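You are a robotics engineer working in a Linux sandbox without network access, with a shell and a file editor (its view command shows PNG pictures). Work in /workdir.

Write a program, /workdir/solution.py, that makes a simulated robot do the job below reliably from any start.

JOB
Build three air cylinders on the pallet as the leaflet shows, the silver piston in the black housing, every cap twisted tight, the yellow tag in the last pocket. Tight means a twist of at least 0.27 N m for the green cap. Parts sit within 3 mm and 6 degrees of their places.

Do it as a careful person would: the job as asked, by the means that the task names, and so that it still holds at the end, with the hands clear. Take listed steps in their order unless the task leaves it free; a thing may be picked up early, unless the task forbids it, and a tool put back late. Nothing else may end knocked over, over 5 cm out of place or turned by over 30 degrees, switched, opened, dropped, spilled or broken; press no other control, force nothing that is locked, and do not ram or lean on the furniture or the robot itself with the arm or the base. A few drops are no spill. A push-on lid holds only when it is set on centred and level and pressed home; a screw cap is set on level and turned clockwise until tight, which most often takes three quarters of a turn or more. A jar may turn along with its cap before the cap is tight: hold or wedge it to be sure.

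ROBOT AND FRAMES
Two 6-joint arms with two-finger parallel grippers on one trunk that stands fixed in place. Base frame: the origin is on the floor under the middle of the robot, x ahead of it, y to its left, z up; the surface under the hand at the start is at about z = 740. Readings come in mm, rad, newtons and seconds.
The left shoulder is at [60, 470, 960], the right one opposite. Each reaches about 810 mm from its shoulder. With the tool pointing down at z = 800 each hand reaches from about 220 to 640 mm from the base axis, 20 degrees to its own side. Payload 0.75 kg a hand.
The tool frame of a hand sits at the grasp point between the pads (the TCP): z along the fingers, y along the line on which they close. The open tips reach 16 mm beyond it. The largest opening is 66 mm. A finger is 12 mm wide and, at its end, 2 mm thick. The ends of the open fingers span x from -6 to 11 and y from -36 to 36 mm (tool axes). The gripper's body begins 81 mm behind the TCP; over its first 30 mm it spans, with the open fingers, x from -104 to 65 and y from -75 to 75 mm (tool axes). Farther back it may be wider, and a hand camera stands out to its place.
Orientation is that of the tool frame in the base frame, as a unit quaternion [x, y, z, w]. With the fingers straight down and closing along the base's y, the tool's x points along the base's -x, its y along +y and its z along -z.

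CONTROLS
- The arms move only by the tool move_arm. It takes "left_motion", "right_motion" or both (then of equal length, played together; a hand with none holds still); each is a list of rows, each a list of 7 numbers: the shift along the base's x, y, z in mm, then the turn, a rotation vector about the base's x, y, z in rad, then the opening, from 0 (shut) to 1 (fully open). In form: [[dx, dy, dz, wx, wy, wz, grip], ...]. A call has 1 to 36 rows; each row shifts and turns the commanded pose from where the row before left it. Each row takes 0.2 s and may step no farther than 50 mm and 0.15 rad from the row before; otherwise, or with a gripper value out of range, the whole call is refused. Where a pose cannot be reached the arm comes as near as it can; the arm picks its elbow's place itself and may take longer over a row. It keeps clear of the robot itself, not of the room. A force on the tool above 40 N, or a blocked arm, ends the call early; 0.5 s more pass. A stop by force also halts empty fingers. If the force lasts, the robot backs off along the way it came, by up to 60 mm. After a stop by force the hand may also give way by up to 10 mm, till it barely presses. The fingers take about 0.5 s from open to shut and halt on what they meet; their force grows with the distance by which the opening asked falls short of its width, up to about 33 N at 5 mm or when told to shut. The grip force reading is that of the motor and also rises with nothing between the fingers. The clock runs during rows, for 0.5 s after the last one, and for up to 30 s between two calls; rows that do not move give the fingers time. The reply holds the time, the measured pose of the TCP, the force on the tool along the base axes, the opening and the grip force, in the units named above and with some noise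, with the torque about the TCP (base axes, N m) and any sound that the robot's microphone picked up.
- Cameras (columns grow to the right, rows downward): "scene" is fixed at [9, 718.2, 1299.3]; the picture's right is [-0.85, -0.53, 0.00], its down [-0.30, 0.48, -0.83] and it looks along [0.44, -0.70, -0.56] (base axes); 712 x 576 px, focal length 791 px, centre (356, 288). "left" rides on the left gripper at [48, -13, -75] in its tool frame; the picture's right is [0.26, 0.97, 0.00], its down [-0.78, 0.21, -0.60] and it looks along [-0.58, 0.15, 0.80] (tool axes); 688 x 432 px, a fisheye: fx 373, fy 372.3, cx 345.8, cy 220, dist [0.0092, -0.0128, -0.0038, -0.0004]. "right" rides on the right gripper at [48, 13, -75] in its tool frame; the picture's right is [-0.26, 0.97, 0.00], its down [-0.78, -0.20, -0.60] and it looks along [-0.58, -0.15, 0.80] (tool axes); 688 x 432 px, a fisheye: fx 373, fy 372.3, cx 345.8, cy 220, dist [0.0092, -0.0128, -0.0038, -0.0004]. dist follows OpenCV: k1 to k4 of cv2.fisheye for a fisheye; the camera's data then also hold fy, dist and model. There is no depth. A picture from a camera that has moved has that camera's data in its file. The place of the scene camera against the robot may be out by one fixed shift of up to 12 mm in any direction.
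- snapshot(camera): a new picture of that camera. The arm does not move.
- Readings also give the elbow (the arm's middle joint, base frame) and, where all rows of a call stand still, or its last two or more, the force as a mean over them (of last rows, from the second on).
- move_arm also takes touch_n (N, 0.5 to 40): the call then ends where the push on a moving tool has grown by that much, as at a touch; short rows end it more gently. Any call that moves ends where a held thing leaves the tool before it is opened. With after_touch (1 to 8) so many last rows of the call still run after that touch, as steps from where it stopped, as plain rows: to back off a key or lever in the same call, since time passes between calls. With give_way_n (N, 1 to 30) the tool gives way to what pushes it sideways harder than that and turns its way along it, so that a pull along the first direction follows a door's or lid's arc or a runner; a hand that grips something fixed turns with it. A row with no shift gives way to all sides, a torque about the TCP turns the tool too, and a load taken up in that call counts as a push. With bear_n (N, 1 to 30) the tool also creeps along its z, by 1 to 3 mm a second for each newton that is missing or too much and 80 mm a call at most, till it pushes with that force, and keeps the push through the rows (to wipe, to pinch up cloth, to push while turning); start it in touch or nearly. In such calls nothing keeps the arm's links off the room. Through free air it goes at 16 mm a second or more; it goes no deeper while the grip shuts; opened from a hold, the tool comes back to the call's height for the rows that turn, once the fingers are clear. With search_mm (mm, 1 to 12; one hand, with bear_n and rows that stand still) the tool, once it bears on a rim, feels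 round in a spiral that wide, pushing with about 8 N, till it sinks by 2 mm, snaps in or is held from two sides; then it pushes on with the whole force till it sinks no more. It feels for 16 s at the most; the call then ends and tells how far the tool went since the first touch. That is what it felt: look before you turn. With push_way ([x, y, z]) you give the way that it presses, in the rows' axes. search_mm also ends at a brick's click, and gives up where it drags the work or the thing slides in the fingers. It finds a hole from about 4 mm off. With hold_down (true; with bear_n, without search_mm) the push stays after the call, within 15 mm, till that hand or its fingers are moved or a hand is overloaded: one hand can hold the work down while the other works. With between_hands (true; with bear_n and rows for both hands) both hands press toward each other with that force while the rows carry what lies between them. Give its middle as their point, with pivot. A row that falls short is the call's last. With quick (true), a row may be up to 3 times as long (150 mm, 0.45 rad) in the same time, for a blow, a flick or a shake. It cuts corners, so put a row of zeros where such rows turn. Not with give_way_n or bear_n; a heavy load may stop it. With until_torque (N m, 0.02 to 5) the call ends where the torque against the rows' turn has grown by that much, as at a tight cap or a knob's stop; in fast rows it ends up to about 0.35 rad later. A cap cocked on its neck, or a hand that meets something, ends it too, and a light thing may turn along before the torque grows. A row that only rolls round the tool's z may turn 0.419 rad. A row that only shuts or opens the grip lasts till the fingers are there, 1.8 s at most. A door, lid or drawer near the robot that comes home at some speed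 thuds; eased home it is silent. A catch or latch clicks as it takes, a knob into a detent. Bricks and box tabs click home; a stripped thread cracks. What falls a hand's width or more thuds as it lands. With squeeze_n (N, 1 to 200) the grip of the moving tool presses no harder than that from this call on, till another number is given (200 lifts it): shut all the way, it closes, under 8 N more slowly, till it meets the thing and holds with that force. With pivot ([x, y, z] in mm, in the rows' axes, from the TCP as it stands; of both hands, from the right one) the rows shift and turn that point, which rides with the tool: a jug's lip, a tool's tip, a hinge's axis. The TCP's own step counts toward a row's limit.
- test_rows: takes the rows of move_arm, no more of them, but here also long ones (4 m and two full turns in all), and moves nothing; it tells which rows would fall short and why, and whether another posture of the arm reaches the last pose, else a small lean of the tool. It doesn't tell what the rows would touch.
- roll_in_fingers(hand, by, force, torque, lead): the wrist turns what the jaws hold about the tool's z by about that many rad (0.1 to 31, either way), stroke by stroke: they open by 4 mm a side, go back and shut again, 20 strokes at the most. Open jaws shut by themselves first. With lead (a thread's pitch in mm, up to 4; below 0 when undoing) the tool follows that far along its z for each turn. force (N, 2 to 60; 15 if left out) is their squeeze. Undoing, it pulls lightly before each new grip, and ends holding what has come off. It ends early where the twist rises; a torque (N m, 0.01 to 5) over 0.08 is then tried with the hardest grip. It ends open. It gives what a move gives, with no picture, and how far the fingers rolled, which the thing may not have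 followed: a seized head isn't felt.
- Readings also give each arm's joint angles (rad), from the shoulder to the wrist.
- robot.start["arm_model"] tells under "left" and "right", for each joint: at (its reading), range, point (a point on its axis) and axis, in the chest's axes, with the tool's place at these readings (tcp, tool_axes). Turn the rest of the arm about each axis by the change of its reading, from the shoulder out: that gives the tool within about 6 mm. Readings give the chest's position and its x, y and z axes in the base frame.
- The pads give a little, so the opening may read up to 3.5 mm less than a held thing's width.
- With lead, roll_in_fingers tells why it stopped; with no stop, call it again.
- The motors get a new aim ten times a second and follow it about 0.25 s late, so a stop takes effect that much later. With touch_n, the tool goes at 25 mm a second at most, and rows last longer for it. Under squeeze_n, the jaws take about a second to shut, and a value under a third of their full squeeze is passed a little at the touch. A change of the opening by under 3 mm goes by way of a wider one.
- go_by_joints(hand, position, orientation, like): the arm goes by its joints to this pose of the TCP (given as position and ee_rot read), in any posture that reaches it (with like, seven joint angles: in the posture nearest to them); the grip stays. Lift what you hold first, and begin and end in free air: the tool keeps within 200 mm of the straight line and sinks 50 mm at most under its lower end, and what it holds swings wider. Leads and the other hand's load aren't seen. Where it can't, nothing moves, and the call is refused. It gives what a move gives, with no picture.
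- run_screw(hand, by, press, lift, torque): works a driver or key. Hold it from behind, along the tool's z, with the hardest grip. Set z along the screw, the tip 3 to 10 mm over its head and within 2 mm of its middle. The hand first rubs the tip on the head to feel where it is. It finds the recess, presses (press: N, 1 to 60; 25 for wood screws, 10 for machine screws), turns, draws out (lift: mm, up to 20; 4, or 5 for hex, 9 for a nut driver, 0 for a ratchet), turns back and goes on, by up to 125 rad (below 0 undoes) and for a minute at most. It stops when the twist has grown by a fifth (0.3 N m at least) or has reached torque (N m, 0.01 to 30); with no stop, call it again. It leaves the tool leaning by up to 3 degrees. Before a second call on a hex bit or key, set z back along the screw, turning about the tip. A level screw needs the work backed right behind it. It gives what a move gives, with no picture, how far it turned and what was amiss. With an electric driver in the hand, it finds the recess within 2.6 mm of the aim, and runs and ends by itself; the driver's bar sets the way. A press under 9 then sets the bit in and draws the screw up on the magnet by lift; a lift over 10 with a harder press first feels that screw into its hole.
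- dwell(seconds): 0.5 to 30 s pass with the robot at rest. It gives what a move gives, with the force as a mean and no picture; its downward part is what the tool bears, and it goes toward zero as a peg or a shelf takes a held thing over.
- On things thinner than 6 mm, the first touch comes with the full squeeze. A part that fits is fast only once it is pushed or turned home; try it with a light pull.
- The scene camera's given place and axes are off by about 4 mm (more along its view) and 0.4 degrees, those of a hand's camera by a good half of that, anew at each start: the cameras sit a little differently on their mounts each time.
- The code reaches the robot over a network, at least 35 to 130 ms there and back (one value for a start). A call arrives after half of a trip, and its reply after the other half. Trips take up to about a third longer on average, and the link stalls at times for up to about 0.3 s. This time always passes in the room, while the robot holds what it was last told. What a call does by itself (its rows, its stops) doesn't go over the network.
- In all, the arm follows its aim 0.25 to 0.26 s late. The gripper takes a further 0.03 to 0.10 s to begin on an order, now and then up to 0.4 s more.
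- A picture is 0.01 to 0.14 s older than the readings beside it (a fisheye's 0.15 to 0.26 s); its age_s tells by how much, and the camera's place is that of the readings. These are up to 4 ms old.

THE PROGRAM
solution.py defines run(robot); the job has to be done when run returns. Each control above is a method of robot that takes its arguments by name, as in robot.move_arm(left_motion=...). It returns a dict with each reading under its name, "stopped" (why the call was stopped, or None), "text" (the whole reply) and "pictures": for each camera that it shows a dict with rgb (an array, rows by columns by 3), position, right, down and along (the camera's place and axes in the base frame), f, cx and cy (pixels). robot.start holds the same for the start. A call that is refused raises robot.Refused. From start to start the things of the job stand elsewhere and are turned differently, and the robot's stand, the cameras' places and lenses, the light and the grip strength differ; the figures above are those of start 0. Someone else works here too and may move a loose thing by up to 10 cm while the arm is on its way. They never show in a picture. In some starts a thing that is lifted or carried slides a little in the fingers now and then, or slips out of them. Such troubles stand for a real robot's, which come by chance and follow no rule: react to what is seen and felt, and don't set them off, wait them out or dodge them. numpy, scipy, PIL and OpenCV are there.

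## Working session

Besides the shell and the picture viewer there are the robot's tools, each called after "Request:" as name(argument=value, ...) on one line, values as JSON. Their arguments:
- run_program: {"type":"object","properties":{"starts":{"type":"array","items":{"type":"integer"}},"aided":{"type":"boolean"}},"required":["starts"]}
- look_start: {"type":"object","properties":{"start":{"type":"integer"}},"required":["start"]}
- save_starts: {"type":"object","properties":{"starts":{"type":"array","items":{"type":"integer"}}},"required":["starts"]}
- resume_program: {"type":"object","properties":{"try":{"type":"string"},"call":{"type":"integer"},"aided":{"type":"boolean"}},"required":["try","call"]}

Start 0 reads:
time: 0.0
left_position: [310.0, 319.3, 1071.8]
left_ee_rot: [0.002, 1.0, 0.003, -0.005]
left_force: [-0.3, 0.0, 0.3]
left_moment: [-0.02, 0.0, 0.0]
left_grip_width: 66.1
left_finger_force: 0.0
left_joint angles: [0.543, -0.213, 0.0, 1.765, -0.002, 1.604, 0.539]
left_elbow: [53.6, 471.4, 1266.1]
right_position: [287.3, -21.9, 995.9]
right_ee_rot: [-0.002, 1.0, -0.007, -0.003]
right_force: [0.3, 0.4, 0.1]
right_moment: [-0.04, 0.0, 0.01]
right_grip_width: 66.1
right_finger_force: 0.1
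right_joint angles: [1.101, 0.543, 0.0, 0.997, 0.0, 1.618, 1.096]
right_elbow: [152.6, -286.5, 1186.6]
chest position: [-0.1, 0.1, 960.0]
chest axes: [[1.0, -0.0002, 0.0], [0.0002, 1.0, 0.0], [0.0, 0.0, 1.0]]
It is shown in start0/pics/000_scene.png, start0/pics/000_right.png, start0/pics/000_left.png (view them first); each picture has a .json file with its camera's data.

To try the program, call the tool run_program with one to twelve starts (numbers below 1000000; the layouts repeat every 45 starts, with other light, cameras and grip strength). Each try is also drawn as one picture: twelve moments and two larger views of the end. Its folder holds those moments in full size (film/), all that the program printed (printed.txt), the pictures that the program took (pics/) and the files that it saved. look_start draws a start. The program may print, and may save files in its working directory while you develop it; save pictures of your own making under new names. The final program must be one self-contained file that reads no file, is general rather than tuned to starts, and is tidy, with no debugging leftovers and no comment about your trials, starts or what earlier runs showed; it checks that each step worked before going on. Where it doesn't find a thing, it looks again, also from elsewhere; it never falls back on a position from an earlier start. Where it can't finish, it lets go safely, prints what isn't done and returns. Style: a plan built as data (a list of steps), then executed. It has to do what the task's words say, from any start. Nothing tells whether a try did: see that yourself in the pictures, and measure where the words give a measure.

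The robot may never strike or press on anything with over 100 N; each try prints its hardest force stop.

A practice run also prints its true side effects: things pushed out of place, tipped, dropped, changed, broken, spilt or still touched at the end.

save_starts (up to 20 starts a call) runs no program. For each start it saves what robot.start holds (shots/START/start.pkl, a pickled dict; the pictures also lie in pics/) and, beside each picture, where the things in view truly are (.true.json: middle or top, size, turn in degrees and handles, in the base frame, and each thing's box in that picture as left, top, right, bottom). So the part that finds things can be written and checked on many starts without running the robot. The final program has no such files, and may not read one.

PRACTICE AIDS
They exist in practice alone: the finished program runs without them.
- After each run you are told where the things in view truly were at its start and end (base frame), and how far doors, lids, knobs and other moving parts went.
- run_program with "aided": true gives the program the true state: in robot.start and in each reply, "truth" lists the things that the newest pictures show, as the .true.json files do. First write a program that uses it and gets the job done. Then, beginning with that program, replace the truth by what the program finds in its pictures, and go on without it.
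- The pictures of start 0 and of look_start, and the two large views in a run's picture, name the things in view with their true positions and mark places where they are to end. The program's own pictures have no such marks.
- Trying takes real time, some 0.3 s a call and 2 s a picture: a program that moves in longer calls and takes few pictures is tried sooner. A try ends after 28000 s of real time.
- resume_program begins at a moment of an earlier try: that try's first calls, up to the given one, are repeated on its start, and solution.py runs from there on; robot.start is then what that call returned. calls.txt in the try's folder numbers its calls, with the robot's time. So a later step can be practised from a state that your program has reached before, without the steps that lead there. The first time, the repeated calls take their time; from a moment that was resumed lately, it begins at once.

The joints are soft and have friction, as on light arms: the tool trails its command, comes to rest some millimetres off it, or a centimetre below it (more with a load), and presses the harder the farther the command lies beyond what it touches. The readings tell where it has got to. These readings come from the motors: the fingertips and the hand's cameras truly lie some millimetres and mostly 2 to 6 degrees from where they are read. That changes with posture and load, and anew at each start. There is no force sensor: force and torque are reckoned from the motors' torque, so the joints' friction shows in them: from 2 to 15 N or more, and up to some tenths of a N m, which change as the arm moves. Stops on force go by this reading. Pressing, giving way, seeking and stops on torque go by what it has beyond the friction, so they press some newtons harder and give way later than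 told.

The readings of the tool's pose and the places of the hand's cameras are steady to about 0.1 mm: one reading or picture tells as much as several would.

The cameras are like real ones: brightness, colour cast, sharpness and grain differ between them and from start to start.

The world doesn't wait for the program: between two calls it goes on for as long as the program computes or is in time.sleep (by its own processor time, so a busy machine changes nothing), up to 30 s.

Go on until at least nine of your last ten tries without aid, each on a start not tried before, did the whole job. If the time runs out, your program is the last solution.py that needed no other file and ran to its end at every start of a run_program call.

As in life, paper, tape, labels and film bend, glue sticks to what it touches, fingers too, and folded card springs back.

```bash
cd /workdir; ls -laR . | head -50; cat start0/pics/*.json; nproc; free -g; python3 -V; pip list 2>/dev/null | head -50
```

```text
.:
total 16
drwxr-xr-x  4 agent agent 4096 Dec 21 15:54 .
drwxr-xr-x 22 root  root  4096 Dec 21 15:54 ..
drwxr-xr-x  2 agent agent 4096 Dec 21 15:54 pics
drwxr-xr-x  3 agent agent 4096 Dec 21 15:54 start0

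./pics:
total 8
drwxr-xr-x 2 agent agent 4096 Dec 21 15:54 .
drwxr-xr-x 4 agent agent 4096 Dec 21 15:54 ..

./start0:
total 12
drwxr-xr-x 3 agent agent 4096 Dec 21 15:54 .
drwxr-xr-x 4 agent agent 4096 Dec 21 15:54 ..
drwxr-xr-x 2 agent agent 4096 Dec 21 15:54 pics

./start0/pics:
total 1340
drwxr-xr-x 2 agent agent   4096 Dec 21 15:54 .
drwxr-xr-x 3 agent agent   4096 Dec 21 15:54 ..
-rw-r--r-- 1 agent agent    274 Jan  1  1970 000_left.json
-rw-r--r-- 1 agent agent 385985 Jan  1  1970 000_left.png
-rw-r--r-- 1 agent agent    275 Jan  1  1970 000_right.json
-rw-r--r-- 1 agent agent 365084 Jan  1  1970 000_right.png
-rw-r--r-- 1 agent agent    195 Jan  1  1970 000_scene.json
-rw-r--r-- 1 agent agent 592722 Jan  1  1970 000_scene.png
{"position": [262.6, 306.3, 1146.8], "right": [-0.2517, 0.9678, 0.0105], "down": [0.7832, 0.1973, 0.5898], "along": [0.5687, 0.1566, -0.8075], "f": 373.0, "cx": 345.8, "cy": 220.0, "fy": 372.3, "dist": [0.0092, -0.0128, -0.0038, -0.0004], "model": "fisheye", "age_s": 0.224}{"position": [240.5, -8.3, 1070.7], "right": [0.2534, 0.9672, -0.0154], "down": [0.7801, -0.1949, 0.5945], "along": [0.5721, -0.1627, -0.8039], "f": 373.0, "cx": 345.8, "cy": 220.0, "fy": 372.3, "dist": [0.0092, -0.0128, -0.0038, -0.0004], "model": "fisheye", "age_s": 0.193}{"position": [9.0, 718.2, 1299.3], "right": [-0.8461, -0.5331, 0.0], "down": [-0.3002, 0.4764, -0.8264], "along": [0.4405, -0.6992, -0.5631], "f": 791.3, "cx": 356.0, "cy": 288.0, "age_s": 0.091}2
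               total        used        free      shared  buff/cache   available
Mem:               3           0           3           0           0           3
Swap:              0           0           0
Python 3.13.15
```

View /workdir/start0/pics/000_scene.png

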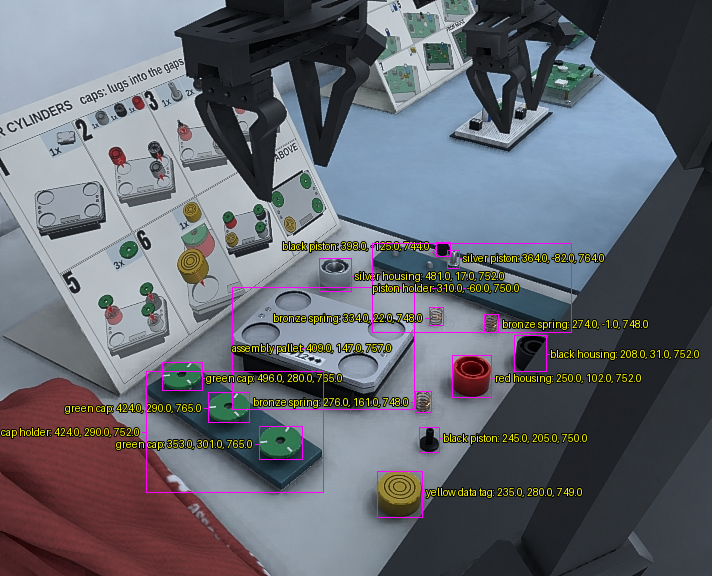

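View /workdir/start0/pics/000_right.png

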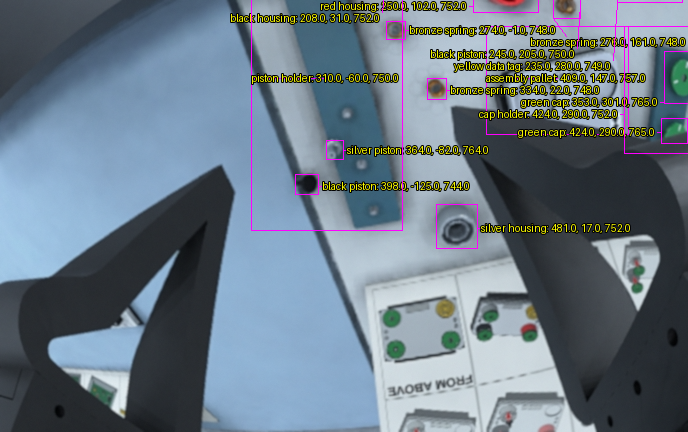

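View /workdir/start0/pics/000_left.png

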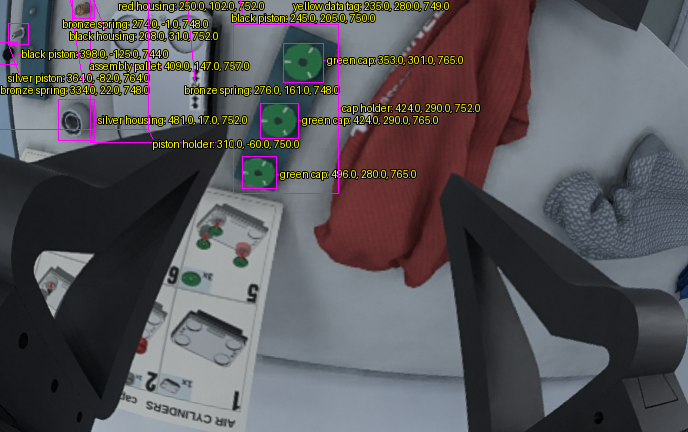

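Request:
save_starts(starts=[0,1,2,3,4,5,6,7,8,9,10,11,12,13,14,15,16,17,18,19])

```text
shots/0: start.pkl, pics/000_scene.true.json, pics/000_right.true.json, pics/000_left.true.json
shots/1: start.pkl, pics/000_scene.true.json, pics/000_right.true.json, pics/000_left.true.json
shots/2: start.pkl, pics/000_scene.true.json, pics/000_right.true.json, pics/000_left.true.json
shots/3: start.pkl, pics/000_scene.true.json, pics/000_right.true.json, pics/000_left.true.json
shots/4: start.pkl, pics/000_scene.true.json, pics/000_right.true.json, pics/000_left.true.json
shots/5: start.pkl, pics/000_scene.true.json, pics/000_right.true.json, pics/000_left.true.json
shots/6: start.pkl, pics/000_scene.true.json, pics/000_right.true.json, pics/000_left.true.json
shots/7: start.pkl, pics/000_scene.true.json, pics/000_right.true.json, pics/000_left.true.json
shots/8: start.pkl, pics/000_scene.true.json, pics/000_right.true.json, pics/000_left.true.json
shots/9: start.pkl, pics/000_scene.true.json, pics/000_right.true.json, pics/000_left.true.json
shots/10: start.pkl, pics/000_scene.true.json, pics/000_right.true.json, pics/000_left.true.json
shots/11: start.pkl, pics/000_scene.true.json, pics/000_right.true.json, pics/000_left.true.json
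shots/12: start.pkl, pics/000_scene.true.json, pics/000_right.true.json, pics/000_left.true.json
shots/13: start.pkl, pics/000_scene.true.json, pics/000_right.true.json, pics/000_left.true.json
shots/14: start.pkl, pics/000_scene.true.json, pics/000_right.true.json, pics/000_left.true.json
shots/15: start.pkl, pics/000_scene.true.json, pics/000_right.true.json, pics/000_left.true.json
shots/16: start.pkl, pics/000_scene.true.json, pics/000_right.true.json, pics/000_left.true.json
shots/17: start.pkl, pics/000_scene.true.json, pics/000_right.true.json, pics/000_left.true.json
shots/18: start.pkl, pics/000_scene.true.json, pics/000_right.true.json, pics/000_left.true.json
shots/19: start.pkl, pics/000_scene.true.json, pics/000_right.true.json, pics/000_left.true.json
```

```bash
cd /workdir; ls shots/0 shots/0/pics; cat shots/0/pics/000_scene.true.json; echo; python3 -c "
import pickle
d=pickle.load(open('shots/0/start.pkl','rb'))
for k,v in d.items():
    if k=='pictures':
        for c,p in v.items(): print(c,{a:(b if a!='rgb' else b.shape) for a,b in p.items()})
    else: print(k,v)
"; python3 -c "
import numpy,scipy,cv2,PIL; print(numpy.__version__,scipy.__version__,cv2.__version__,PIL.__version__)
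import importlib
for m in ['matplotlib','torch','sklearn','skimage','numba','jax']:
    try: importlib.import_module(m); print(m,'ok')
    except Exception as e: print(m,'no')
"; which gcc g++ cc clang
```

```text
shots/0:
pics
start.pkl

shots/0/pics:
000_left.json
000_left.png
000_left.true.json
000_right.json
000_right.png
000_right.true.json
000_scene.json
000_scene.png
000_scene.true.json
{"time_s": 0.0, "things": [{"name": "assembly pallet", "centre": [409.0, 147.0, 757.0], "size": [172.0, 128.0, 35.0], "yaw": -174.0, "tilt": 0, "foot_top_z": [740.0, 775.0], "box": [232, 287, 414, 409]}, {"name": "red housing", "centre": [250.0, 102.0, 752.0], "size": [40.0, 40.0, 25.0], "yaw": -1.0, "tilt": 0, "foot_top_z": [740.0, 765.0], "box": [452, 355, 491, 397]}, {"name": "black piston", "centre": [398.0, -125.0, 744.0], "size": [19.0, 19.0, 21.0], "yaw": -157.0, "tilt": 124, "foot_top_z": [727.0, 761.0], "box": [436, 242, 450, 256]}, {"name": "bronze spring", "centre": [274.0, -1.0, 748.0], "size": [15.0, 15.0, 17.0], "yaw": 20.0, "tilt": 0, "foot_top_z": [740.0, 757.0], "box": [484, 314, 498, 332]}, {"name": "black housing", "centre": [208.0, 31.0, 752.0], "size": [40.0, 40.0, 25.0], "yaw": -128.0, "tilt": 0, "foot_top_z": [740.0, 765.0], "box": [514, 335, 546, 371]}, {"name": "silver piston", "centre": [364.0, -82.0, 764.0], "size": [15.0, 15.0, 21.0], "yaw": -18.0, "tilt": 0, "foot_top_z": [754.0, 775.0], "box": [447, 250, 459, 268]}, {"name": "bronze spring", "centre": [276.0, 161.0, 748.0], "size": [15.0, 15.0, 17.0], "yaw": 18.0, "tilt": 0, "foot_top_z": [740.0, 757.0], "box": [415, 391, 431, 412]}, {"name": "silver housing", "centre": [481.0, 17.0, 752.0], "size": [40.0, 40.0, 25.0], "yaw": -8.0, "tilt": 0, "foot_top_z": [740.0, 765.0], "box": [319, 258, 351, 291]},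 {"name": "black piston", "centre": [245.0, 205.0, 750.0], "size": [19.0, 19.0, 21.0], "yaw": -169.0, "tilt": 0, "foot_top_z": [740.0, 761.0], "box": [419, 427, 439, 452]}, {"name": "bronze spring", "centre": [334.0, 22.0, 748.0], "size": [15.0, 15.0, 17.0], "yaw": -30.0, "tilt": 0, "foot_top_z": [740.0, 757.0], "box": [429, 307, 443, 325]}, {"name": "yellow data tag", "centre": [235.0, 280.0, 749.0], "size": [40.0, 40.0, 18.0], "yaw": -121.0, "tilt": 0, "foot_top_z": [740.0, 758.0], "box": [377, 471, 422, 517]}, {"name": "green cap", "centre": [353.0, 301.0, 765.0], "size": [40.0, 40.0, 8.0], "yaw": -98.0, "tilt": 0, "foot_top_z": [761.0, 769.0], "box": [259, 426, 302, 459]}, {"name": "green cap", "centre": [424.0, 290.0, 765.0], "size": [40.0, 40.0, 8.0], "yaw": -98.0, "tilt": 0, "foot_top_z": [761.0, 769.0], "box": [208, 392, 249, 422]}, {"name": "green cap", "centre": [496.0, 280.0, 765.0], "size": [40.0, 40.0, 8.0], "yaw": -98.0, "tilt": 0, "foot_top_z": [761.0, 769.0], "box": [162, 362, 202, 390]}, {"name": "piston holder", "centre": [310.0, -60.0, 750.0], "size": [50.0, 300.0, 21.0], "yaw": -91.0, "tilt": 0, "foot_top_z": [740.0, 761.0], "box": [372, 243, 571, 332]}, {"name": "cap holder", "centre": [424.0, 290.0, 752.0], "size": [56.0, 200.0, 25.0], "yaw": -98.0, "tilt": 0, "foot_top_z": [740.0, 765.0], "box": [146, 371, 323, 492]}]}
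stopped None
text time: 0.0
left_position: [310.0, 319.3, 1071.8]
left_ee_rot: [0.002, 1.0, 0.003, -0.005]
left_force: [-0.3, 0.0, 0.3]
left_moment: [-0.02, 0.0, 0.0]
left_grip_width: 66.1
left_finger_force: 0.0
left_joint angles: [0.543, -0.213, 0.0, 1.765, -0.002, 1.604, 0.539]
left_elbow: [53.6, 471.4, 1266.1]
right_position: [287.3, -21.9, 995.9]
right_ee_rot: [-0.002, 1.0, -0.007, -0.003]
right_force: [0.3, 0.4, 0.1]
right_moment: [-0.04, 0.0, 0.01]
right_grip_width: 66.1
right_finger_force: 0.1
right_joint angles: [1.101, 0.543, 0.0, 0.997, 0.0, 1.618, 1.096]
right_elbow: [152.6, -286.5, 1186.6]
chest position: [-0.1, 0.1, 960.0]
chest axes: [[1.0, -0.0002, 0.0], [0.0002, 1.0, 0.0], [0.0, 0.0, 1.0]]
time 0.0
left_position [310.0, 319.3, 1071.8]
left_ee_rot [0.002, 1.0, 0.003, -0.005]
left_force [-0.3, 0.0, 0.3]
left_moment [-0.02, 0.0, 0.0]
left_grip_width 66.1
left_finger_force 0.0
left_joint angles [0.543, -0.213, 0.0, 1.765, -0.002, 1.604, 0.539]
left_elbow [53.6, 471.4, 1266.1]
right_position [287.3, -21.9, 995.9]
right_ee_rot [-0.002, 1.0, -0.007, -0.003]
right_force [0.3, 0.4, 0.1]
right_moment [-0.04, 0.0, 0.01]
right_grip_width 66.1
right_finger_force 0.1
right_joint angles [1.101, 0.543, 0.0, 0.997, 0.0, 1.618, 1.096]
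right_elbow [152.6, -286.5, 1186.6]
chest position [-0.1, 0.1, 960.0]
chest axes [[1.0, -0.0002, 0.0], [0.0002, 1.0, 0.0], [0.0, 0.0, 1.0]]
scene {'position': array([   9. ,  718.2, 1299.3]), 'right': array([-0.8461, -0.5331,  0.    ]), 'down': array([-0.3002,  0.4764, -0.8264]), 'along': array([ 0.4405, -0.6992, -0.5631]), 'f': 791.3, 'cx': 356.0, 'cy': 288.0, 'age_s': 0.091, 'rgb': (576, 712, 3)}
right {'position': array([ 240.5,   -8.3, 1070.7]), 'right': array([ 0.2534,  0.9672, -0.0154]), 'down': array([ 0.7801, -0.1949,  0.5945]), 'along': array([ 0.5721, -0.1627, -0.8039]), 'f': 373.0, 'cx': 345.8, 'cy': 220.0, 'fy': 372.3, 'dist': array([ 0.0092, -0.0128, -0.0038, -0.0004]), 'model': 'fisheye', 'age_s': 0.193, 'rgb': (432, 688, 3)}
left {'position': array([ 262.6,  306.3, 1146.8]), 'right': array([-0.2517,  0.9678,  0.0105]), 'down': array([0.7832, 0.1973, 0.5898]), 'along': array([ 0.5687,  0.1566, -0.8075]), 'f': 373.0, 'cx': 345.8, 'cy': 220.0, 'fy': 372.3, 'dist': array([ 0.0092, -0.0128, -0.0038, -0.0004]), 'model': 'fisheye', 'age_s': 0.224, 'rgb': (432, 688, 3)}
arm_model {'left': {'at': [0.54332, -0.21345, 0.0, 1.76505, -0.00087, 1.60361, 0.53983], 'range': [[-3.05433, 3.05433], [-1.81514, 1.22173], [0.0, 0.0], [0.03491, 3.10669], [-3.05433, 3.05433], [-1.8326, 2.19911], [-3.05433, 3.05433]], 'point': [[60.0, 470.0, -48.0], [60.0, 470.0, 0.0], [60.0, 470.0, 0.0], [55.4, 472.8, 305.8], [226.6, 369.4, 309.6], [312.2, 317.7, 311.6], [311.0, 318.5, 206.8]], 'axis': [[0.0, 0.0, -1.0], [0.5169, 0.856, 0.0], [0.0, 0.0, 0.0], [0.5169, 0.856, 0.0], [-0.8559, 0.5168, -0.0192], [0.5169, 0.856, 0.0009], [0.0112, -0.0078, 0.9999]], 'slides': [False, False, False, False, False, False, False], 'tcp': [310.0, 319.3, 111.8], 'tool_axes': [[-0.9999, 0.0026, 0.0104], [0.0027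, 1.0, 0.0078], [-0.0104, 0.0078, -0.9999]]}, 'right': {'at': [1.10183, 0.54192, 0.0, 0.99676, -0.00087, 1.61862, 1.09659], 'range': [[-3.05433, 3.05433], [-1.81514, 1.22173], [0.0, 0.0], [0.03491, 3.10669], [-3.05433, 3.05433], [-1.8326, 2.19911], [-3.05433, 3.05433]], 'point': [[60.0, -470.0, -48.0], [60.0, -470.0, 0.0], [60.0, -470.0, 0.0], [153.0, -286.4, 226.3], [243.4, -108.1, 232.7], [288.5, -19.0, 235.9], [287.9, -20.5, 131.2]], 'axis': [[0.0, 0.0, 1.0], [-0.892, 0.452, 0.0], [0.0, 0.0, 0.0], [-0.892, 0.452, 0.0], [0.4518, 0.8916, 0.0321], [-0.892, 0.452, -0.0008], [-0.0064, -0.0144, -0.9999]], 'slides': [False, False, False, False, False, False, False], 'tcp': [287.3, -21.9, 36.2], 'tool_axes': [[-1.0, -0.0044, 0.0057], [-0.0044, 0.9999, -0.0144], [-0.0056, -0.0144, -0.9999]]}}
2.3.5 1.16.1 4.12.0 12.3.0
matplotlib no
torch no
sklearn no
skimage no
numba no
jax nowhich: no gcc in (/usr/local/sbin:/usr/local/bin:/usr/sbin:/usr/bin:/sbin:/bin)
which: no g++ in (/usr/local/sbin:/usr/local/bin:/usr/sbin:/usr/bin:/sbin:/bin)
which: no cc in (/usr/local/sbin:/usr/local/bin:/usr/sbin:/usr/bin:/sbin:/bin)
which: no clang in (/usr/local/sbin:/usr/local/bin:/usr/sbin:/usr/bin:/sbin:/bin)
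```

View /workdir/shots/0/pics/000_scene.png

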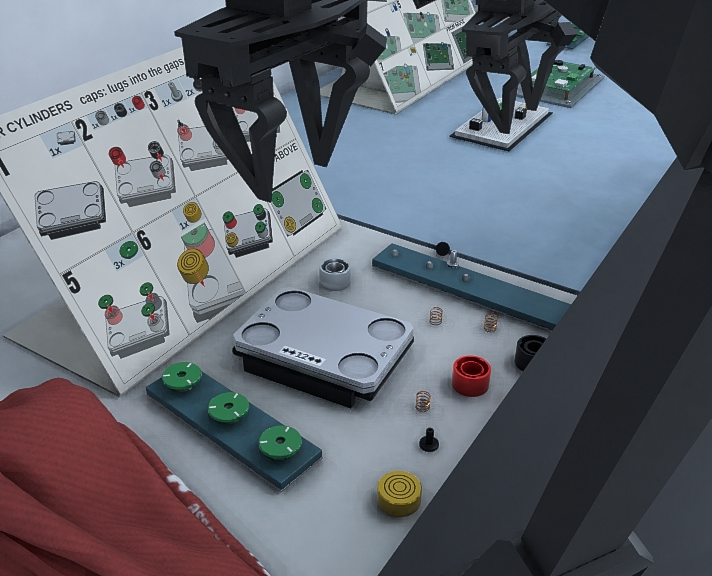

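Request:
save_starts(starts=[20,21,22,23,24,25,26,27,28,29,30,31,32,33,34,35,36,37,38,39])

```text
shots/20: start.pkl, pics/000_scene.true.json, pics/000_right.true.json, pics/000_left.true.json
shots/21: start.pkl, pics/000_scene.true.json, pics/000_right.true.json, pics/000_left.true.json
shots/22: start.pkl, pics/000_scene.true.json, pics/000_right.true.json, pics/000_left.true.json
shots/23: start.pkl, pics/000_scene.true.json, pics/000_right.true.json, pics/000_left.true.json
shots/24: start.pkl, pics/000_scene.true.json, pics/000_right.true.json, pics/000_left.true.json
shots/25: start.pkl, pics/000_scene.true.json, pics/000_right.true.json, pics/000_left.true.json
shots/26: start.pkl, pics/000_scene.true.json, pics/000_right.true.json, pics/000_left.true.json
shots/27: start.pkl, pics/000_scene.true.json, pics/000_right.true.json, pics/000_left.true.json
shots/28: start.pkl, pics/000_scene.true.json, pics/000_right.true.json, pics/000_left.true.json
shots/29: start.pkl, pics/000_scene.true.json, pics/000_right.true.json, pics/000_left.true.json
shots/30: start.pkl, pics/000_scene.true.json, pics/000_right.true.json, pics/000_left.true.json
shots/31: start.pkl, pics/000_scene.true.json, pics/000_right.true.json, pics/000_left.true.json
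shots/32: start.pkl, pics/000_scene.true.json, pics/000_right.true.json, pics/000_left.true.json
shots/33: start.pkl, pics/000_scene.true.json, pics/000_right.true.json, pics/000_left.true.json
shots/34: start.pkl, pics/000_scene.true.json, pics/000_right.true.json, pics/000_left.true.json
shots/35: start.pkl, pics/000_scene.true.json, pics/000_right.true.json, pics/000_left.true.json
shots/36: start.pkl, pics/000_scene.true.json, pics/000_right.true.json, pics/000_left.true.json
shots/37: start.pkl, pics/000_scene.true.json, pics/000_right.true.json, pics/000_left.true.json
shots/38: start.pkl, pics/000_scene.true.json, pics/000_right.true.json, pics/000_left.true.json
shots/39: start.pkl, pics/000_scene.true.json, pics/000_right.true.json, pics/000_left.true.json
```

Request:
save_starts(starts=[40,41,42,43,44,45,46,47,48,49,90,91,135,136])

```text
shots/40: start.pkl, pics/000_scene.true.json, pics/000_right.true.json, pics/000_left.true.json
shots/41: start.pkl, pics/000_scene.true.json, pics/000_right.true.json, pics/000_left.true.json
shots/42: start.pkl, pics/000_scene.true.json, pics/000_right.true.json, pics/000_left.true.json
shots/43: start.pkl, pics/000_scene.true.json, pics/000_right.true.json, pics/000_left.true.json
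shots/44: start.pkl, pics/000_scene.true.json, pics/000_right.true.json, pics/000_left.true.json
shots/45: start.pkl, pics/000_scene.true.json, pics/000_right.true.json, pics/000_left.true.json
shots/46: start.pkl, pics/000_scene.true.json, pics/000_right.true.json, pics/000_left.true.json
shots/47: start.pkl, pics/000_scene.true.json, pics/000_right.true.json, pics/000_left.true.json
shots/48: start.pkl, pics/000_scene.true.json, pics/000_right.true.json, pics/000_left.true.json
shots/49: start.pkl, pics/000_scene.true.json, pics/000_right.true.json, pics/000_left.true.json
shots/90: start.pkl, pics/000_scene.true.json, pics/000_right.true.json, pics/000_left.true.json
shots/91: start.pkl, pics/000_scene.true.json, pics/000_right.true.json, pics/000_left.true.json
shots/135: start.pkl, pics/000_scene.true.json, pics/000_right.true.json, pics/000_left.true.json
shots/136: start.pkl, pics/000_scene.true.json, pics/000_right.true.json, pics/000_left.true.json
```

```bash
cd /workdir; mkdir -p v; cat > mont.py <<'E'
import sys,cv2,numpy as np
def mont(files,out,cols=3,scale=1.0,labels=None):
    ims=[]
    for i,f in enumerate(files):
        im=cv2.imread(f) if isinstance(f,str) else f.copy()
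        if scale!=1: im=cv2.resize(im,None,fx=scale,fy=scale,interpolation=cv2.INTER_AREA if scale<1 else cv2.INTER_CUBIC)
        if labels: cv2.putText(im,str(labels[i]),(5,18),0,0.6,(0,255,255),2)
        ims.append(im)
    h=max(i.shape[0] for i in ims); w=max(i.shape[1] for i in ims)
    rows=(len(ims)+cols-1)//cols
    M=np.zeros((rows*h,cols*w,3),np.uint8)
    for i,im in enumerate(ims):
        M[i//cols*h:i//cols*h+im.shape[0],i%cols*w:i%cols*w+im.shape[1]]=im
    cv2.imwrite(out,M)
E
python3 -c "
from mont import *
mont([f'shots/{i}/pics/000_scene.png' for i in range(1,7)],'v/a.png',3,0.9,list(range(1,7)))
mont([f'shots/{i}/pics/000_scene.png' for i in range(7,13)],'v/b.png',3,0.9,list(range(7,13)))
"
```

```text
(no output)
```

View /workdir/v/a.png

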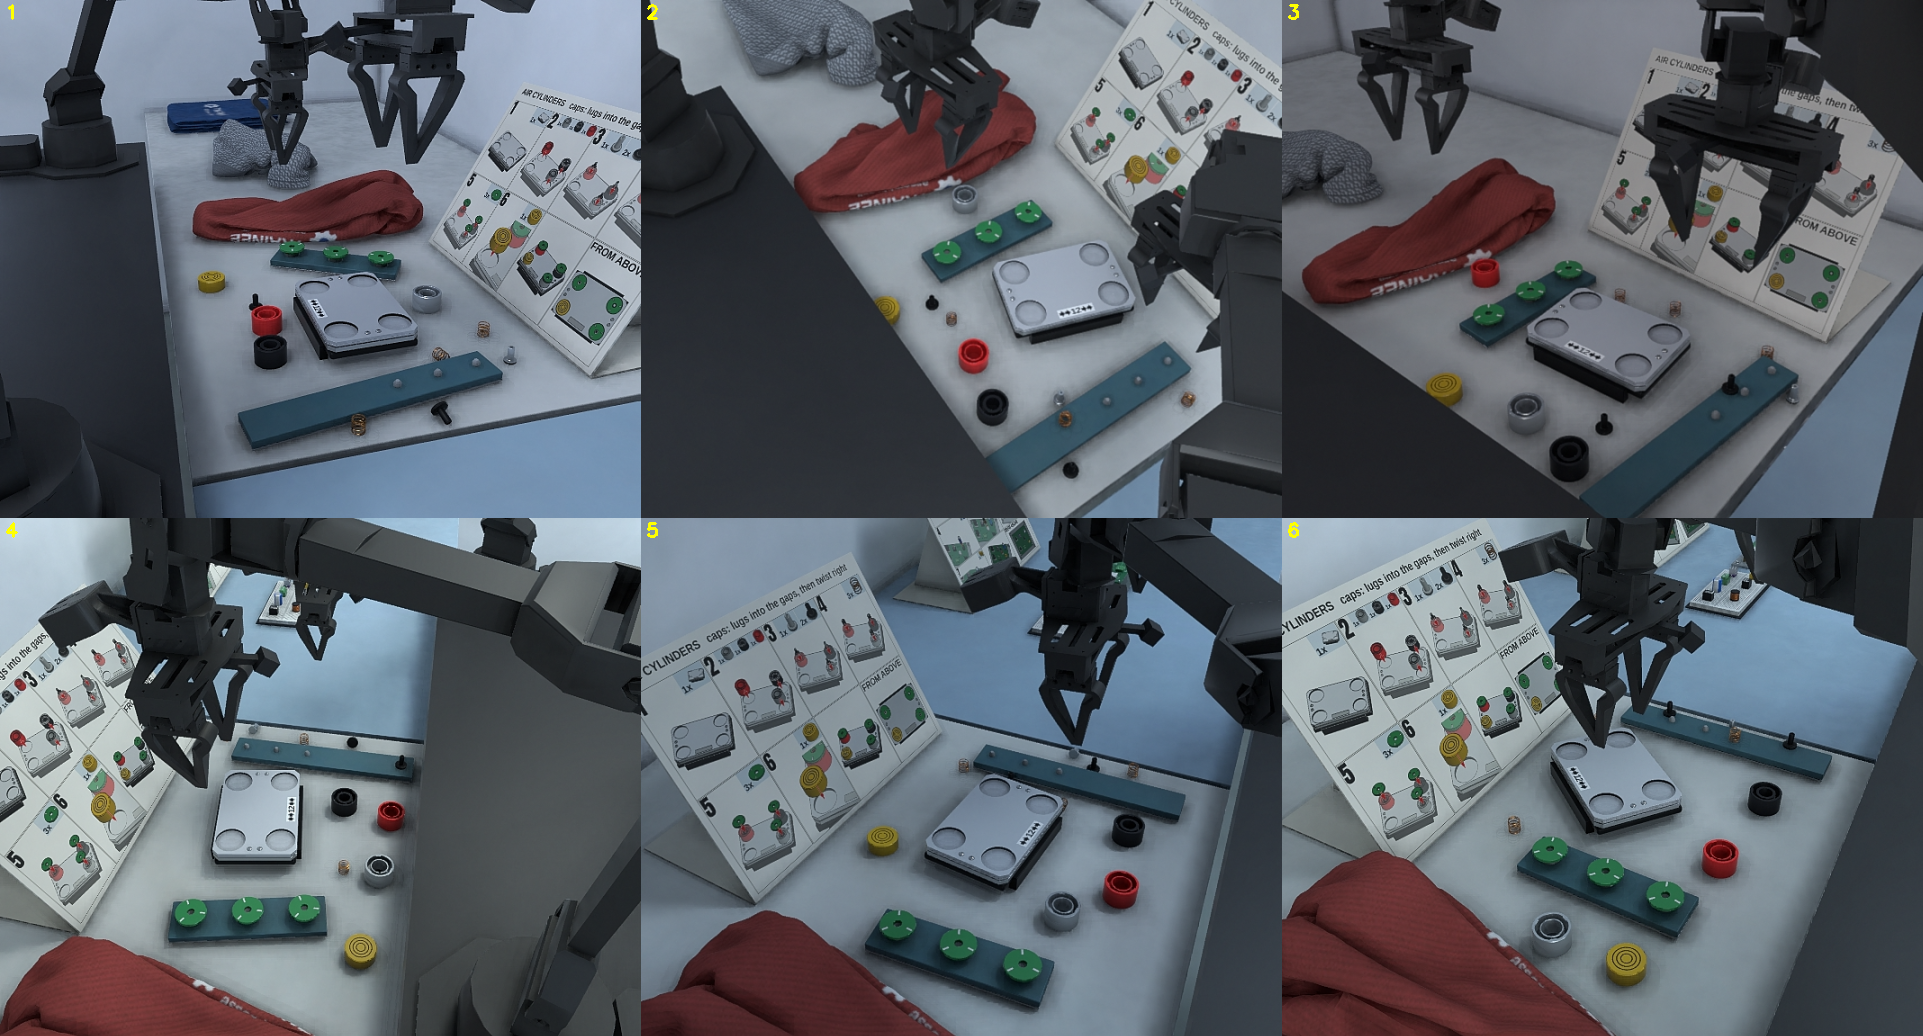

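View /workdir/v/b.png

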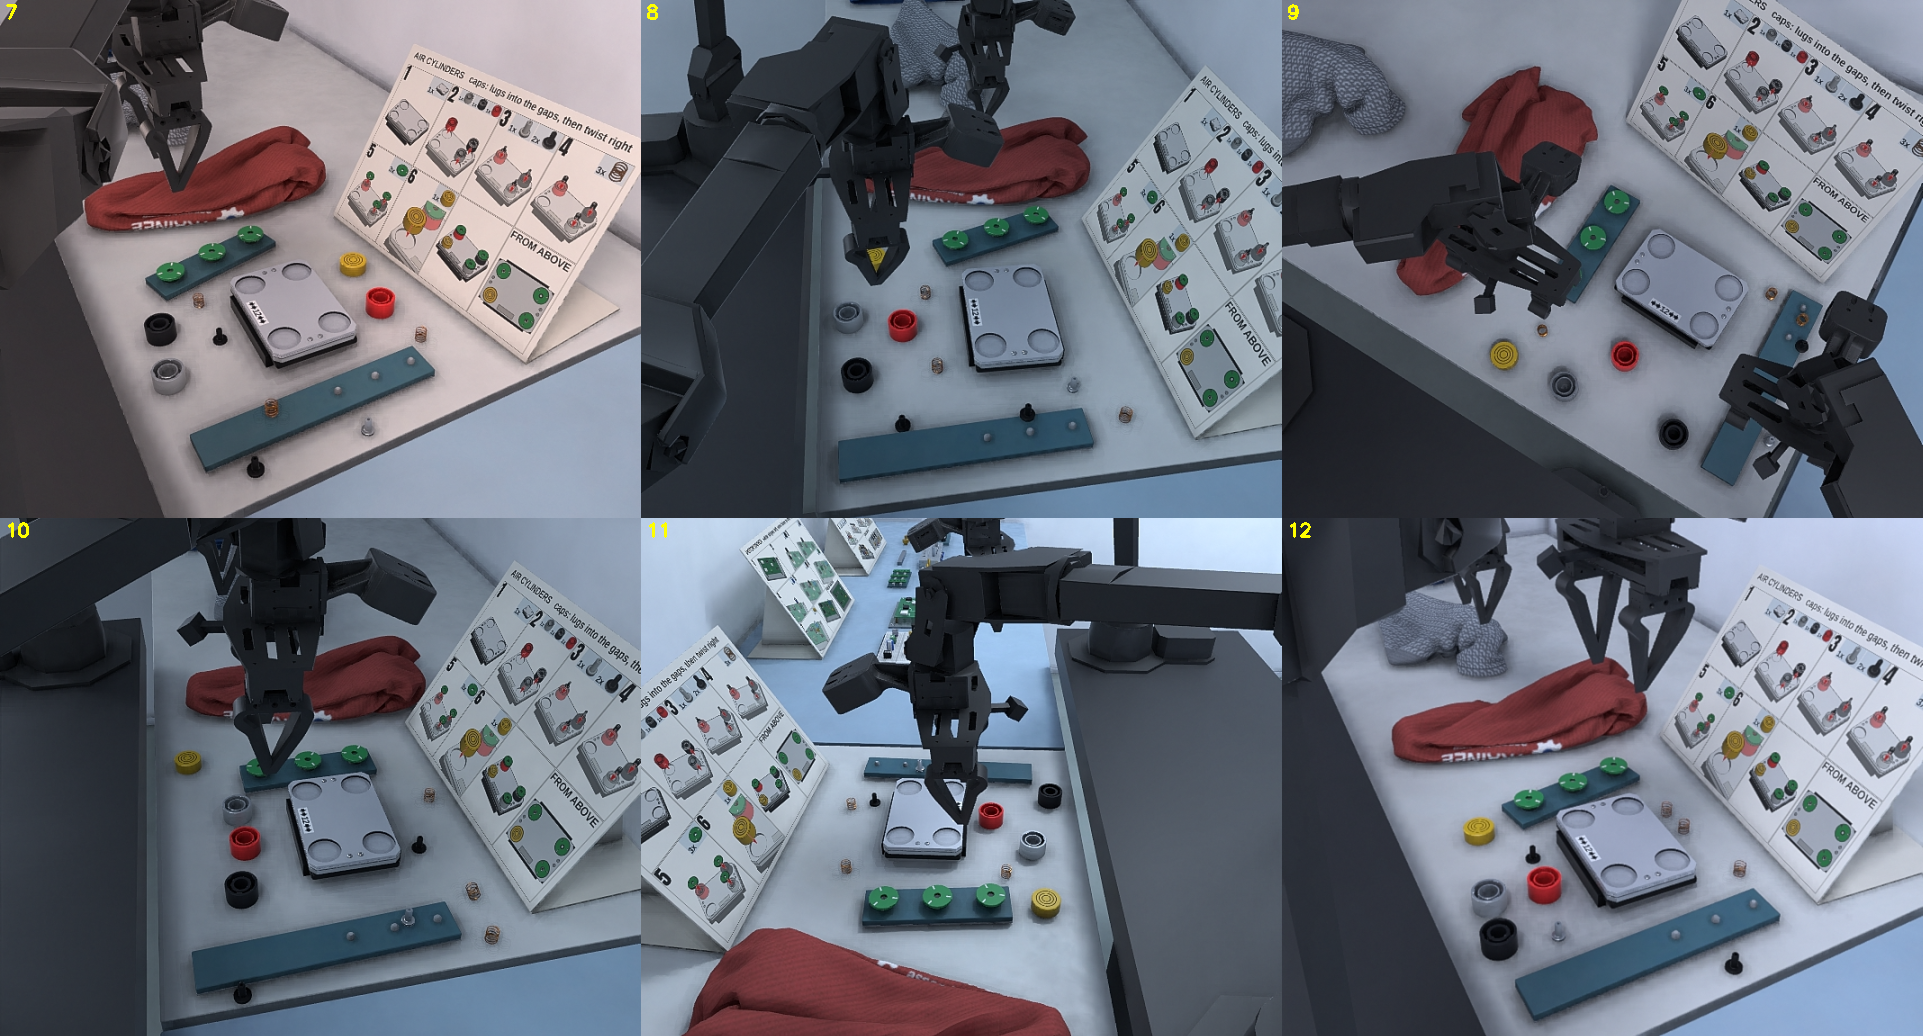

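```bash
cd /workdir; cat > truth.py <<'E'
import json,pickle,numpy as np
def truth(s):
    out=[]
    for c in ['scene','left','right']:
        for t in json.load(open(f'shots/{s}/pics/000_{c}.true.json'))['things']:
            if not any(o['name']==t['name'] and o['centre']==t['centre'] for o in out): out.append(t)
    return out
def start(s): return pickle.load(open(f'shots/{s}/start.pkl','rb'))
E
python3 -c "
from truth import *
for s in list(range(47)):
    T=truth(s); d=start(s)
    pal=[t for t in T if t['name']=='assembly pallet'][0]
    z0=pal['foot_top_z'][0]
    odd=[(t['name'][:9],[int(x) for x in t['centre'][:2]],int(t['centre'][2]-z0),t['tilt']) for t in T if t['tilt']>2]
    print(s,len(T),'pal',pal['centre'][:2],pal['yaw'],'z',z0,odd)
"

```

```text
0 16 pal [409.0, 147.0] -174.0 z 740.0 [('black pis', [398, -125], 4, 124)]
1 16 pal [416.0, -98.0] -89.0 z 740.0 [('black pis', [449, -309], 7, 109), ('bronze sp', [494, -205], 7, 90)]
2 16 pal [425.0, 19.0] -18.0 z 740.0 []
3 16 pal [421.0, -45.0] -86.0 z 740.0 []
4 16 pal [407.0, 161.0] -80.0 z 740.0 [('silver pi', [473, -59], 6, 102), ('black pis', [296, -53], 7, 109)]
5 16 pal [451.0, 12.0] -97.0 z 740.0 [('bronze sp', [393, -85], 7, 90), ('silver pi', [412, -216], 6, 102)]
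6 16 pal [474.0, -2.0] 141.0 z 740.0 []
7 16 pal [430.0, 7.0] -93.0 z 740.0 []Traceback (most recent call last):
  File "<string>", line 7, in <module>
    odd=[(t['name'][:9],[int(x) for x in t['centre'][:2]],int(t['centre'][2]-z0),t['tilt']) for t in T if t['tilt']>2]
                                                                                                          ~^^^^^^^^
KeyError: 'tilt'
```

```bash
cd /workdir; python3 -c "
from truth import *
for s in list(range(8,50))+[90,91,135,136]:
    T=truth(s); d=start(s)
    pal=[t for t in T if t['name']=='assembly pallet'][0]
    z0=pal['foot_top_z'][0]
    odd=[(t['name'][:9],[int(x) for x in t['centre'][:2]],int(t['centre'][2]-z0),t['tilt']) for t in T if t.get('tilt',0)>2]
    print(s,len(T),'pal',pal['centre'][:2],pal['yaw'],'z',z0,odd, [t for t in T if 'tilt' not in t])
"
python3 -c "
from truth import *
import collections
D=collections.defaultdict(list)
for s in list(range(45)):
    for t in truth(s):
        if 'centre' in t: D[t['name']].append(t['centre'])
for k,v in D.items(): v=np.array(v); print(k,len(v),v.min(0),v.max(0))
"

```

```text
8 16 pal [450.0, 113.0] -92.0 z 740.0 [] [{'name': 'red t-shirt', 'centre': [483.0, 468.0, 764.0], 'corners': [[646.0, 573.0, 745.0], [254.0, 506.0, 779.0], [245.0, 457.0, 755.0], [612.0, 370.0, 785.0]], 'top_z': 820.0, 'box': [249, 130, 499, 227]}]
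9 16 pal [503.0, 27.0] -94.0 z 740.0 [] []
10 16 pal [430.0, 60.0] -90.0 z 740.0 [('bronze sp', [564, -79], 7, 90)] []
11 16 pal [430.0, 10.0] -90.0 z 740.0 [] [{'name': 'red t-shirt', 'centre': [483.0, 368.0, 764.0], 'corners': [[646.0, 473.0, 745.0], [254.0, 406.0, 779.0], [245.0, 357.0, 755.0], [612.0, 270.0, 785.0]], 'top_z': 820.0, 'box': [44, 455, 478, 576]}]
12 16 pal [436.0, -93.0] -93.0 z 740.0 [] []
13 16 pal [458.0, -65.0] -91.0 z 740.0 [] []
14 16 pal [430.0, -40.0] -90.0 z 740.0 [] []
15 16 pal [479.0, 57.0] -88.0 z 740.0 [] []
16 16 pal [390.0, 157.0] -93.0 z 740.0 [('bronze sp', [240, -55], 7, 90)] []
17 16 pal [430.0, 10.0] -90.0 z 740.0 [] []
18 16 pal [430.0, -90.0] -90.0 z 740.0 [] []
19 16 pal [440.0, 104.0] -87.0 z 740.0 [('silver pi', [370, 27], 6, 102)] []
20 16 pal [410.0, 81.0] -91.0 z 740.0 [('black pis', [451, -166], 7, 108)] []
21 16 pal [432.0, 12.0] -93.0 z 740.0 [] []
22 16 pal [430.0, 10.0] -90.0 z 740.0 [] []
23 16 pal [447.0, 18.0] -93.0 z 740.0 [] []
24 16 pal [500.0, 62.0] -88.0 z 740.0 [] []
25 16 pal [484.0, 63.0] 88.0 z 740.0 [('black pis', [360, -139], 7, 108)] []
26 16 pal [467.0, 70.0] 81.0 z 740.0 [] []
27 16 pal [499.0, 168.0] -93.0 z 740.0 [] []
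28 16 pal [380.0, 60.0] -90.0 z 740.0 [] []
29 16 pal [480.0, 110.0] -90.0 z 740.0 [('bronze sp', [541, -120], 7, 90)] []
30 16 pal [480.0, -40.0] -90.0 z 740.0 [] []
31 16 pal [398.0, 41.0] 10.0 z 740.0 [] []
32 16 pal [423.0, 2.0] -92.0 z 740.0 [] []
33 16 pal [409.0, -13.0] -92.0 z 740.0 [] []
34 16 pal [435.0, 25.0] -96.0 z 740.0 [('black pis', [533, -226], 4, 124)] []
35 16 pal [453.0, 101.0] 164.0 z 740.0 [('bronze sp', [372, 9], 7, 90)] []
36 16 pal [393.0, 53.0] -92.0 z 740.0 [] []
37 16 pal [438.0, 17.0] -88.0 z 740.0 [] []
38 16 pal [503.0, 33.0] 179.0 z 740.0 [('black pis', [502, -208], 7, 108)] []
39 16 pal [433.0, 33.0] -88.0 z 740.0 [] []
40 16 pal [451.0, 43.0] -89.0 z 740.0 [] [{'name': 'red t-shirt', 'centre': [483.0, 418.0, 764.0], 'corners': [[646.0, 523.0, 745.0], [254.0, 456.0, 779.0], [245.0, 407.0, 755.0], [612.0, 320.0, 785.0]], 'top_z': 820.0, 'box': [0, 111, 137, 461]}]
41 16 pal [480.0, 63.0] -91.0 z 740.0 [] []
42 16 pal [443.0, -74.0] 85.0 z 740.0 [] []
43 16 pal [427.0, 10.0] -88.0 z 740.0 [('silver pi', [463, -86], 6, 102), ('bronze sp', [425, -176], 7, 90)] []
44 16 pal [380.0, 60.0] -90.0 z 740.0 [('black pis', [463, -155], 7, 109)] []
45 16 pal [409.0, 147.0] -174.0 z 740.0 [('black pis', [398, -125], 4, 124)] []
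46 16 pal [416.0, -98.0] -89.0 z 740.0 [('black pis', [449, -309], 7, 109), ('bronze sp', [494, -205], 7, 90)] []
47 16 pal [425.0, 19.0] -18.0 z 740.0 [] []
48 16 pal [421.0, -45.0] -86.0 z 740.0 [] []
49 16 pal [407.0, 161.0] -80.0 z 740.0 [('silver pi', [473, -59], 6, 102), ('black pis', [296, -53], 7, 109)] []
90 16 pal [409.0, 147.0] -174.0 z 740.0 [('black pis', [398, -125], 4, 124)] []
91 16 pal [416.0, -98.0] -89.0 z 740.0 [('black pis', [449, -309], 7, 109), ('bronze sp', [494, -205], 7, 90)] []
135 16 pal [409.0, 147.0] -174.0 z 740.0 [('black pis', [398, -125], 4, 124)] [{'name': 'red t-shirt', 'centre': [433.0, 468.0, 764.0], 'corners': [[596.0, 573.0, 745.0], [204.0, 506.0, 779.0], [195.0, 457.0, 755.0], [562.0, 370.0, 785.0]], 'top_z': 820.0, 'box': [146, 187, 345, 326]}]
136 16 pal [416.0, -98.0] -89.0 z 740.0 [('black pis', [449, -309], 7, 109), ('bronze sp', [494, -205], 7, 90)] []
assembly pallet 45 [380. -98. 757.] [503. 168. 757.]
red housing 45 [ 215. -195.  752.] [620. 396. 752.]
black piston 90 [ 210. -309.  744.] [610. 205. 764.]
bronze spring 135 [ 240. -314.  747.] [599. 225. 762.]
black housing 45 [ 208. -187.  752.] [614. 229. 752.]
silver piston 45 [ 279. -308.  746.] [625. 214. 764.]
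silver housing 45 [221. -96. 752.] [560. 271. 752.]
yellow data tag 45 [204. -77. 749.] [589. 386. 749.]
green cap 135 [214.  48. 765.] [597. 346. 765.]
piston holder 41 [ 310. -274.  750.] [440.  16. 750.]
cap holder 45 [283.  60. 752.] [526. 330. 752.]
red t-shirt 3 [483. 368. 764.] [483. 468. 764.]
white breadboard 1 [ 610. -573.  746.] [ 610. -573.  746.]
```

```bash
cd /workdir; cat > lay.py <<'E'
from truth import *
from mont import *
import cv2
def lay(s,T=None):
    im=np.full((300,400,3),230,np.uint8); k=0.45
    def P(x,y): return (int(200-(y-50)*k),int(300-(x-100)*k))
    col={'red housing':(0,0,220),'black housing':(0,0,0),'silver housing':(140,140,140),'black piston':(0,0,0),'silver piston':(255,0,255),'bronze spring':(0,120,255),'yellow data tag':(0,200,220),'green cap':(0,160,0)}
    T=T or truth(s)
    for t in T:
        if t['name'] in('assembly pallet','piston holder','cap holder'):
            a=np.radians(t['yaw']); R=np.array([[np.cos(a),-np.sin(a)],[np.sin(a),np.cos(a)]])
            sx,sy=t['size'][:2]
            if t['name']!='assembly pallet': sx,sy=sy,sx
            pts=[P(*(np.array(t['centre'][:2])+R@np.array([i*sx/2,j*sy/2]))) for i,j in[(1,1),(1,-1),(-1,-1),(-1,1)]]
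            if t['name']!='assembly pallet':
                sx,sy=sy,sx
                pts=[P(*(np.array(t['centre'][:2])+R@np.array([i*sx/2,j*sy/2]))) for i,j in[(1,1),(1,-1),(-1,-1),(-1,1)]]
            cv2.polylines(im,[np.array(pts)],True,(130,90,0),1)
    for t in T:
        if t['name'] in col:
            cv2.circle(im,P(*t['centre'][:2]),max(2,int(t['size'][0]/2*k)),col[t['name']],-1 if t['tilt']<5 else 1)
            if t['foot_top_z'][0]>745 and t['name']!='green cap': cv2.circle(im,P(*t['centre'][:2]),8,(255,0,0),1)
    d=start(s)
    for h in('left','right'): cv2.drawMarker(im,P(*d[h+'_position'][:2]),(0,0,255),cv2.MARKER_CROSS,8)
    cv2.drawMarker(im,P(400,0),(0,0,0),cv2.MARKER_CROSS,8)
    cv2.rectangle(im,(0,0),(399,299),(0,0,0))
    return im
if __name__=='__main__':
    mont([lay(s) for s in range(0,25)],'v/a.png',5,1,list(range(25)))
    mont([lay(s) for s in range(25,45)],'v/b.png',5,1,list(range(25,45)))
E
python3 lay.py; python3 -c "
from truth import *
for s in list(range(12))+[45,90]:
    d=start(s); print(s,d['left_position'],d['right_position'],d['arm_model']['left']['point'][1],d['chest position'],d['pictures']['scene']['position'],d['pictures']['scene']['f'],d['pictures']['left']['f'],d['pictures']['left']['cx'],d['pictures']['left']['dist'])
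print([t for t in truth(0) if 'holder' in t['name']],[t for t in truth(2) if 'holder' in t['name']])
"
```

```text
0 [310.0, 319.3, 1071.8] [287.3, -21.9, 995.9] [60.0, 470.0, 0.0] [-0.1, 0.1, 960.0] [   9.   718.2 1299.3] 791.3 373.0 345.8 [ 0.0092 -0.0128 -0.0038 -0.0004]
1 [350.8, 20.7, 962.0] [387.1, -299.3, 1045.1] [60.0, 470.0, 0.0] [0.1, -0.1, 960.1] [ 182.5 -813.5 1175. ] 721.3 373.0 345.8 [ 0.0092 -0.0128 -0.0038 -0.0004]
2 [273.5, 92.1, 1072.0] [377.6, -175.9, 988.2] [60.0, 470.0, 0.0] [-0.0, 0.0, 960.0] [  -3.7 -375.7 1555. ] 775.2 373.0 345.8 [ 0.0092 -0.0128 -0.0038 -0.0004]
3 [324.1, 139.0, 1009.9] [351.0, -225.5, 1006.9] [60.0, 470.0, 0.0] [0.1, -0.1, 960.0] [ -92.8 -462.5 1290.7] 766.2 373.0 345.8 [ 0.0092 -0.0128 -0.0038 -0.0004]
4 [371.8, 380.3, 1082.0] [350.9, -26.9, 963.0] [60.0, 470.0, 0.0] [-0.0, 0.1, 960.1] [ 205.8  769.1 1424.9] 687.5 373.0 345.8 [ 0.0092 -0.0128 -0.0038 -0.0004]
5 [342.0, 83.4, 1009.7] [355.3, -218.2, 1042.2] [60.0, 470.0, 0.0] [-0.1, -0.0, 960.0] [ 215.5  658.8 1369.1] 791.3 373.0 345.8 [ 0.0092 -0.0128 -0.0038 -0.0004]
6 [374.0, 184.7, 992.1] [368.5, -195.2, 1002.3] [60.0, 470.0, 0.0] [-0.0, -0.0, 960.1] [ 134.9  648.2 1317.6] 791.3 373.0 345.8 [ 0.0092 -0.0128 -0.0038 -0.0004]
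7 [269.2, 106.0, 1079.9] [276.0, -84.1, 1068.2] [60.0, 470.0, 0.0] [-0.1, 0.1, 960.0] [ 137.5 -624.6 1346.8] 754.3 373.0 345.8 [ 0.0092 -0.0128 -0.0038 -0.0004]
8 [438.2, 314.0, 986.6] [287.2, -19.6, 1025.0] [60.0, 470.0, 0.0] [-0.1, 0.1, 960.0] [ 298.  -465.4 1437.5] 725.8 373.0 345.8 [ 0.0092 -0.0128 -0.0038 -0.0004]
9 [316.2, 156.8, 1035.6] [319.7, -149.2, 1034.6] [60.0, 470.0, 0.0] [-0.0, 0.0, 959.9] [ 163.6  -48.6 1715.8] 740.1 373.0 345.8 [ 0.0092 -0.0128 -0.0038 -0.0004]
10 [311.1, 168.6, 1076.2] [320.9, -147.3, 1060.7] [60.0, 470.0, 0.0] [0.1, 0.1, 959.9] [ 269.9 -581.2 1356.1] 732.3 373.0 345.8 [ 0.0092 -0.0128 -0.0038 -0.0004]
11 [365.6, 263.6, 1012.6] [334.8, -110.8, 1049.9] [60.0, 470.0, 0.0] [-0.1, 0.1, 959.7] [ 337.6  717.9 1357.4] 649.0 373.0 345.8 [ 0.0092 -0.0128 -0.0038 -0.0004]
45 [400.1, 329.4, 1052.5] [287.4, -22.2, 987.9] [60.0, 470.0, 0.0] [-0.1, 0.1, 960.1] [  19.7  152.6 1656.5] 681.6 373.0 345.8 [ 0.0092 -0.0128 -0.0038 -0.0004]
90 [324.9, 263.3, 1065.3] [352.3, -4.5, 964.0] [60.0, 470.0, 0.0] [0.1, 0.2, 959.9] [ 105.6  731.4 1334. ] 791.3 373.0 345.8 [ 0.0092 -0.0128 -0.0038 -0.0004]
[{'name': 'piston holder', 'centre': [310.0, -60.0, 750.0], 'size': [50.0, 300.0, 21.0], 'yaw': -91.0, 'tilt': 0, 'foot_top_z': [740.0, 761.0], 'box': [372, 243, 571, 332]}, {'name': 'cap holder', 'centre': [424.0, 290.0, 752.0], 'size': [56.0, 200.0, 25.0], 'yaw': -98.0, 'tilt': 0, 'foot_top_z': [740.0, 765.0], 'box': [146, 371, 323, 492]}] [{'name': 'piston holder', 'centre': [340.0, -145.0, 750.0], 'size': [50.0, 300.0, 21.0], 'yaw': -90.0, 'tilt': 0, 'foot_top_z': [740.0, 761.0], 'box': [383, 379, 612, 549]}, {'name': 'cap holder', 'centre': [395.0, 157.0, 752.0], 'size': [56.0, 200.0, 25.0], 'yaw': -91.0, 'tilt': 0, 'foot_top_z': [740.0, 765.0], 'box': [311, 222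, 458, 315]}]
```

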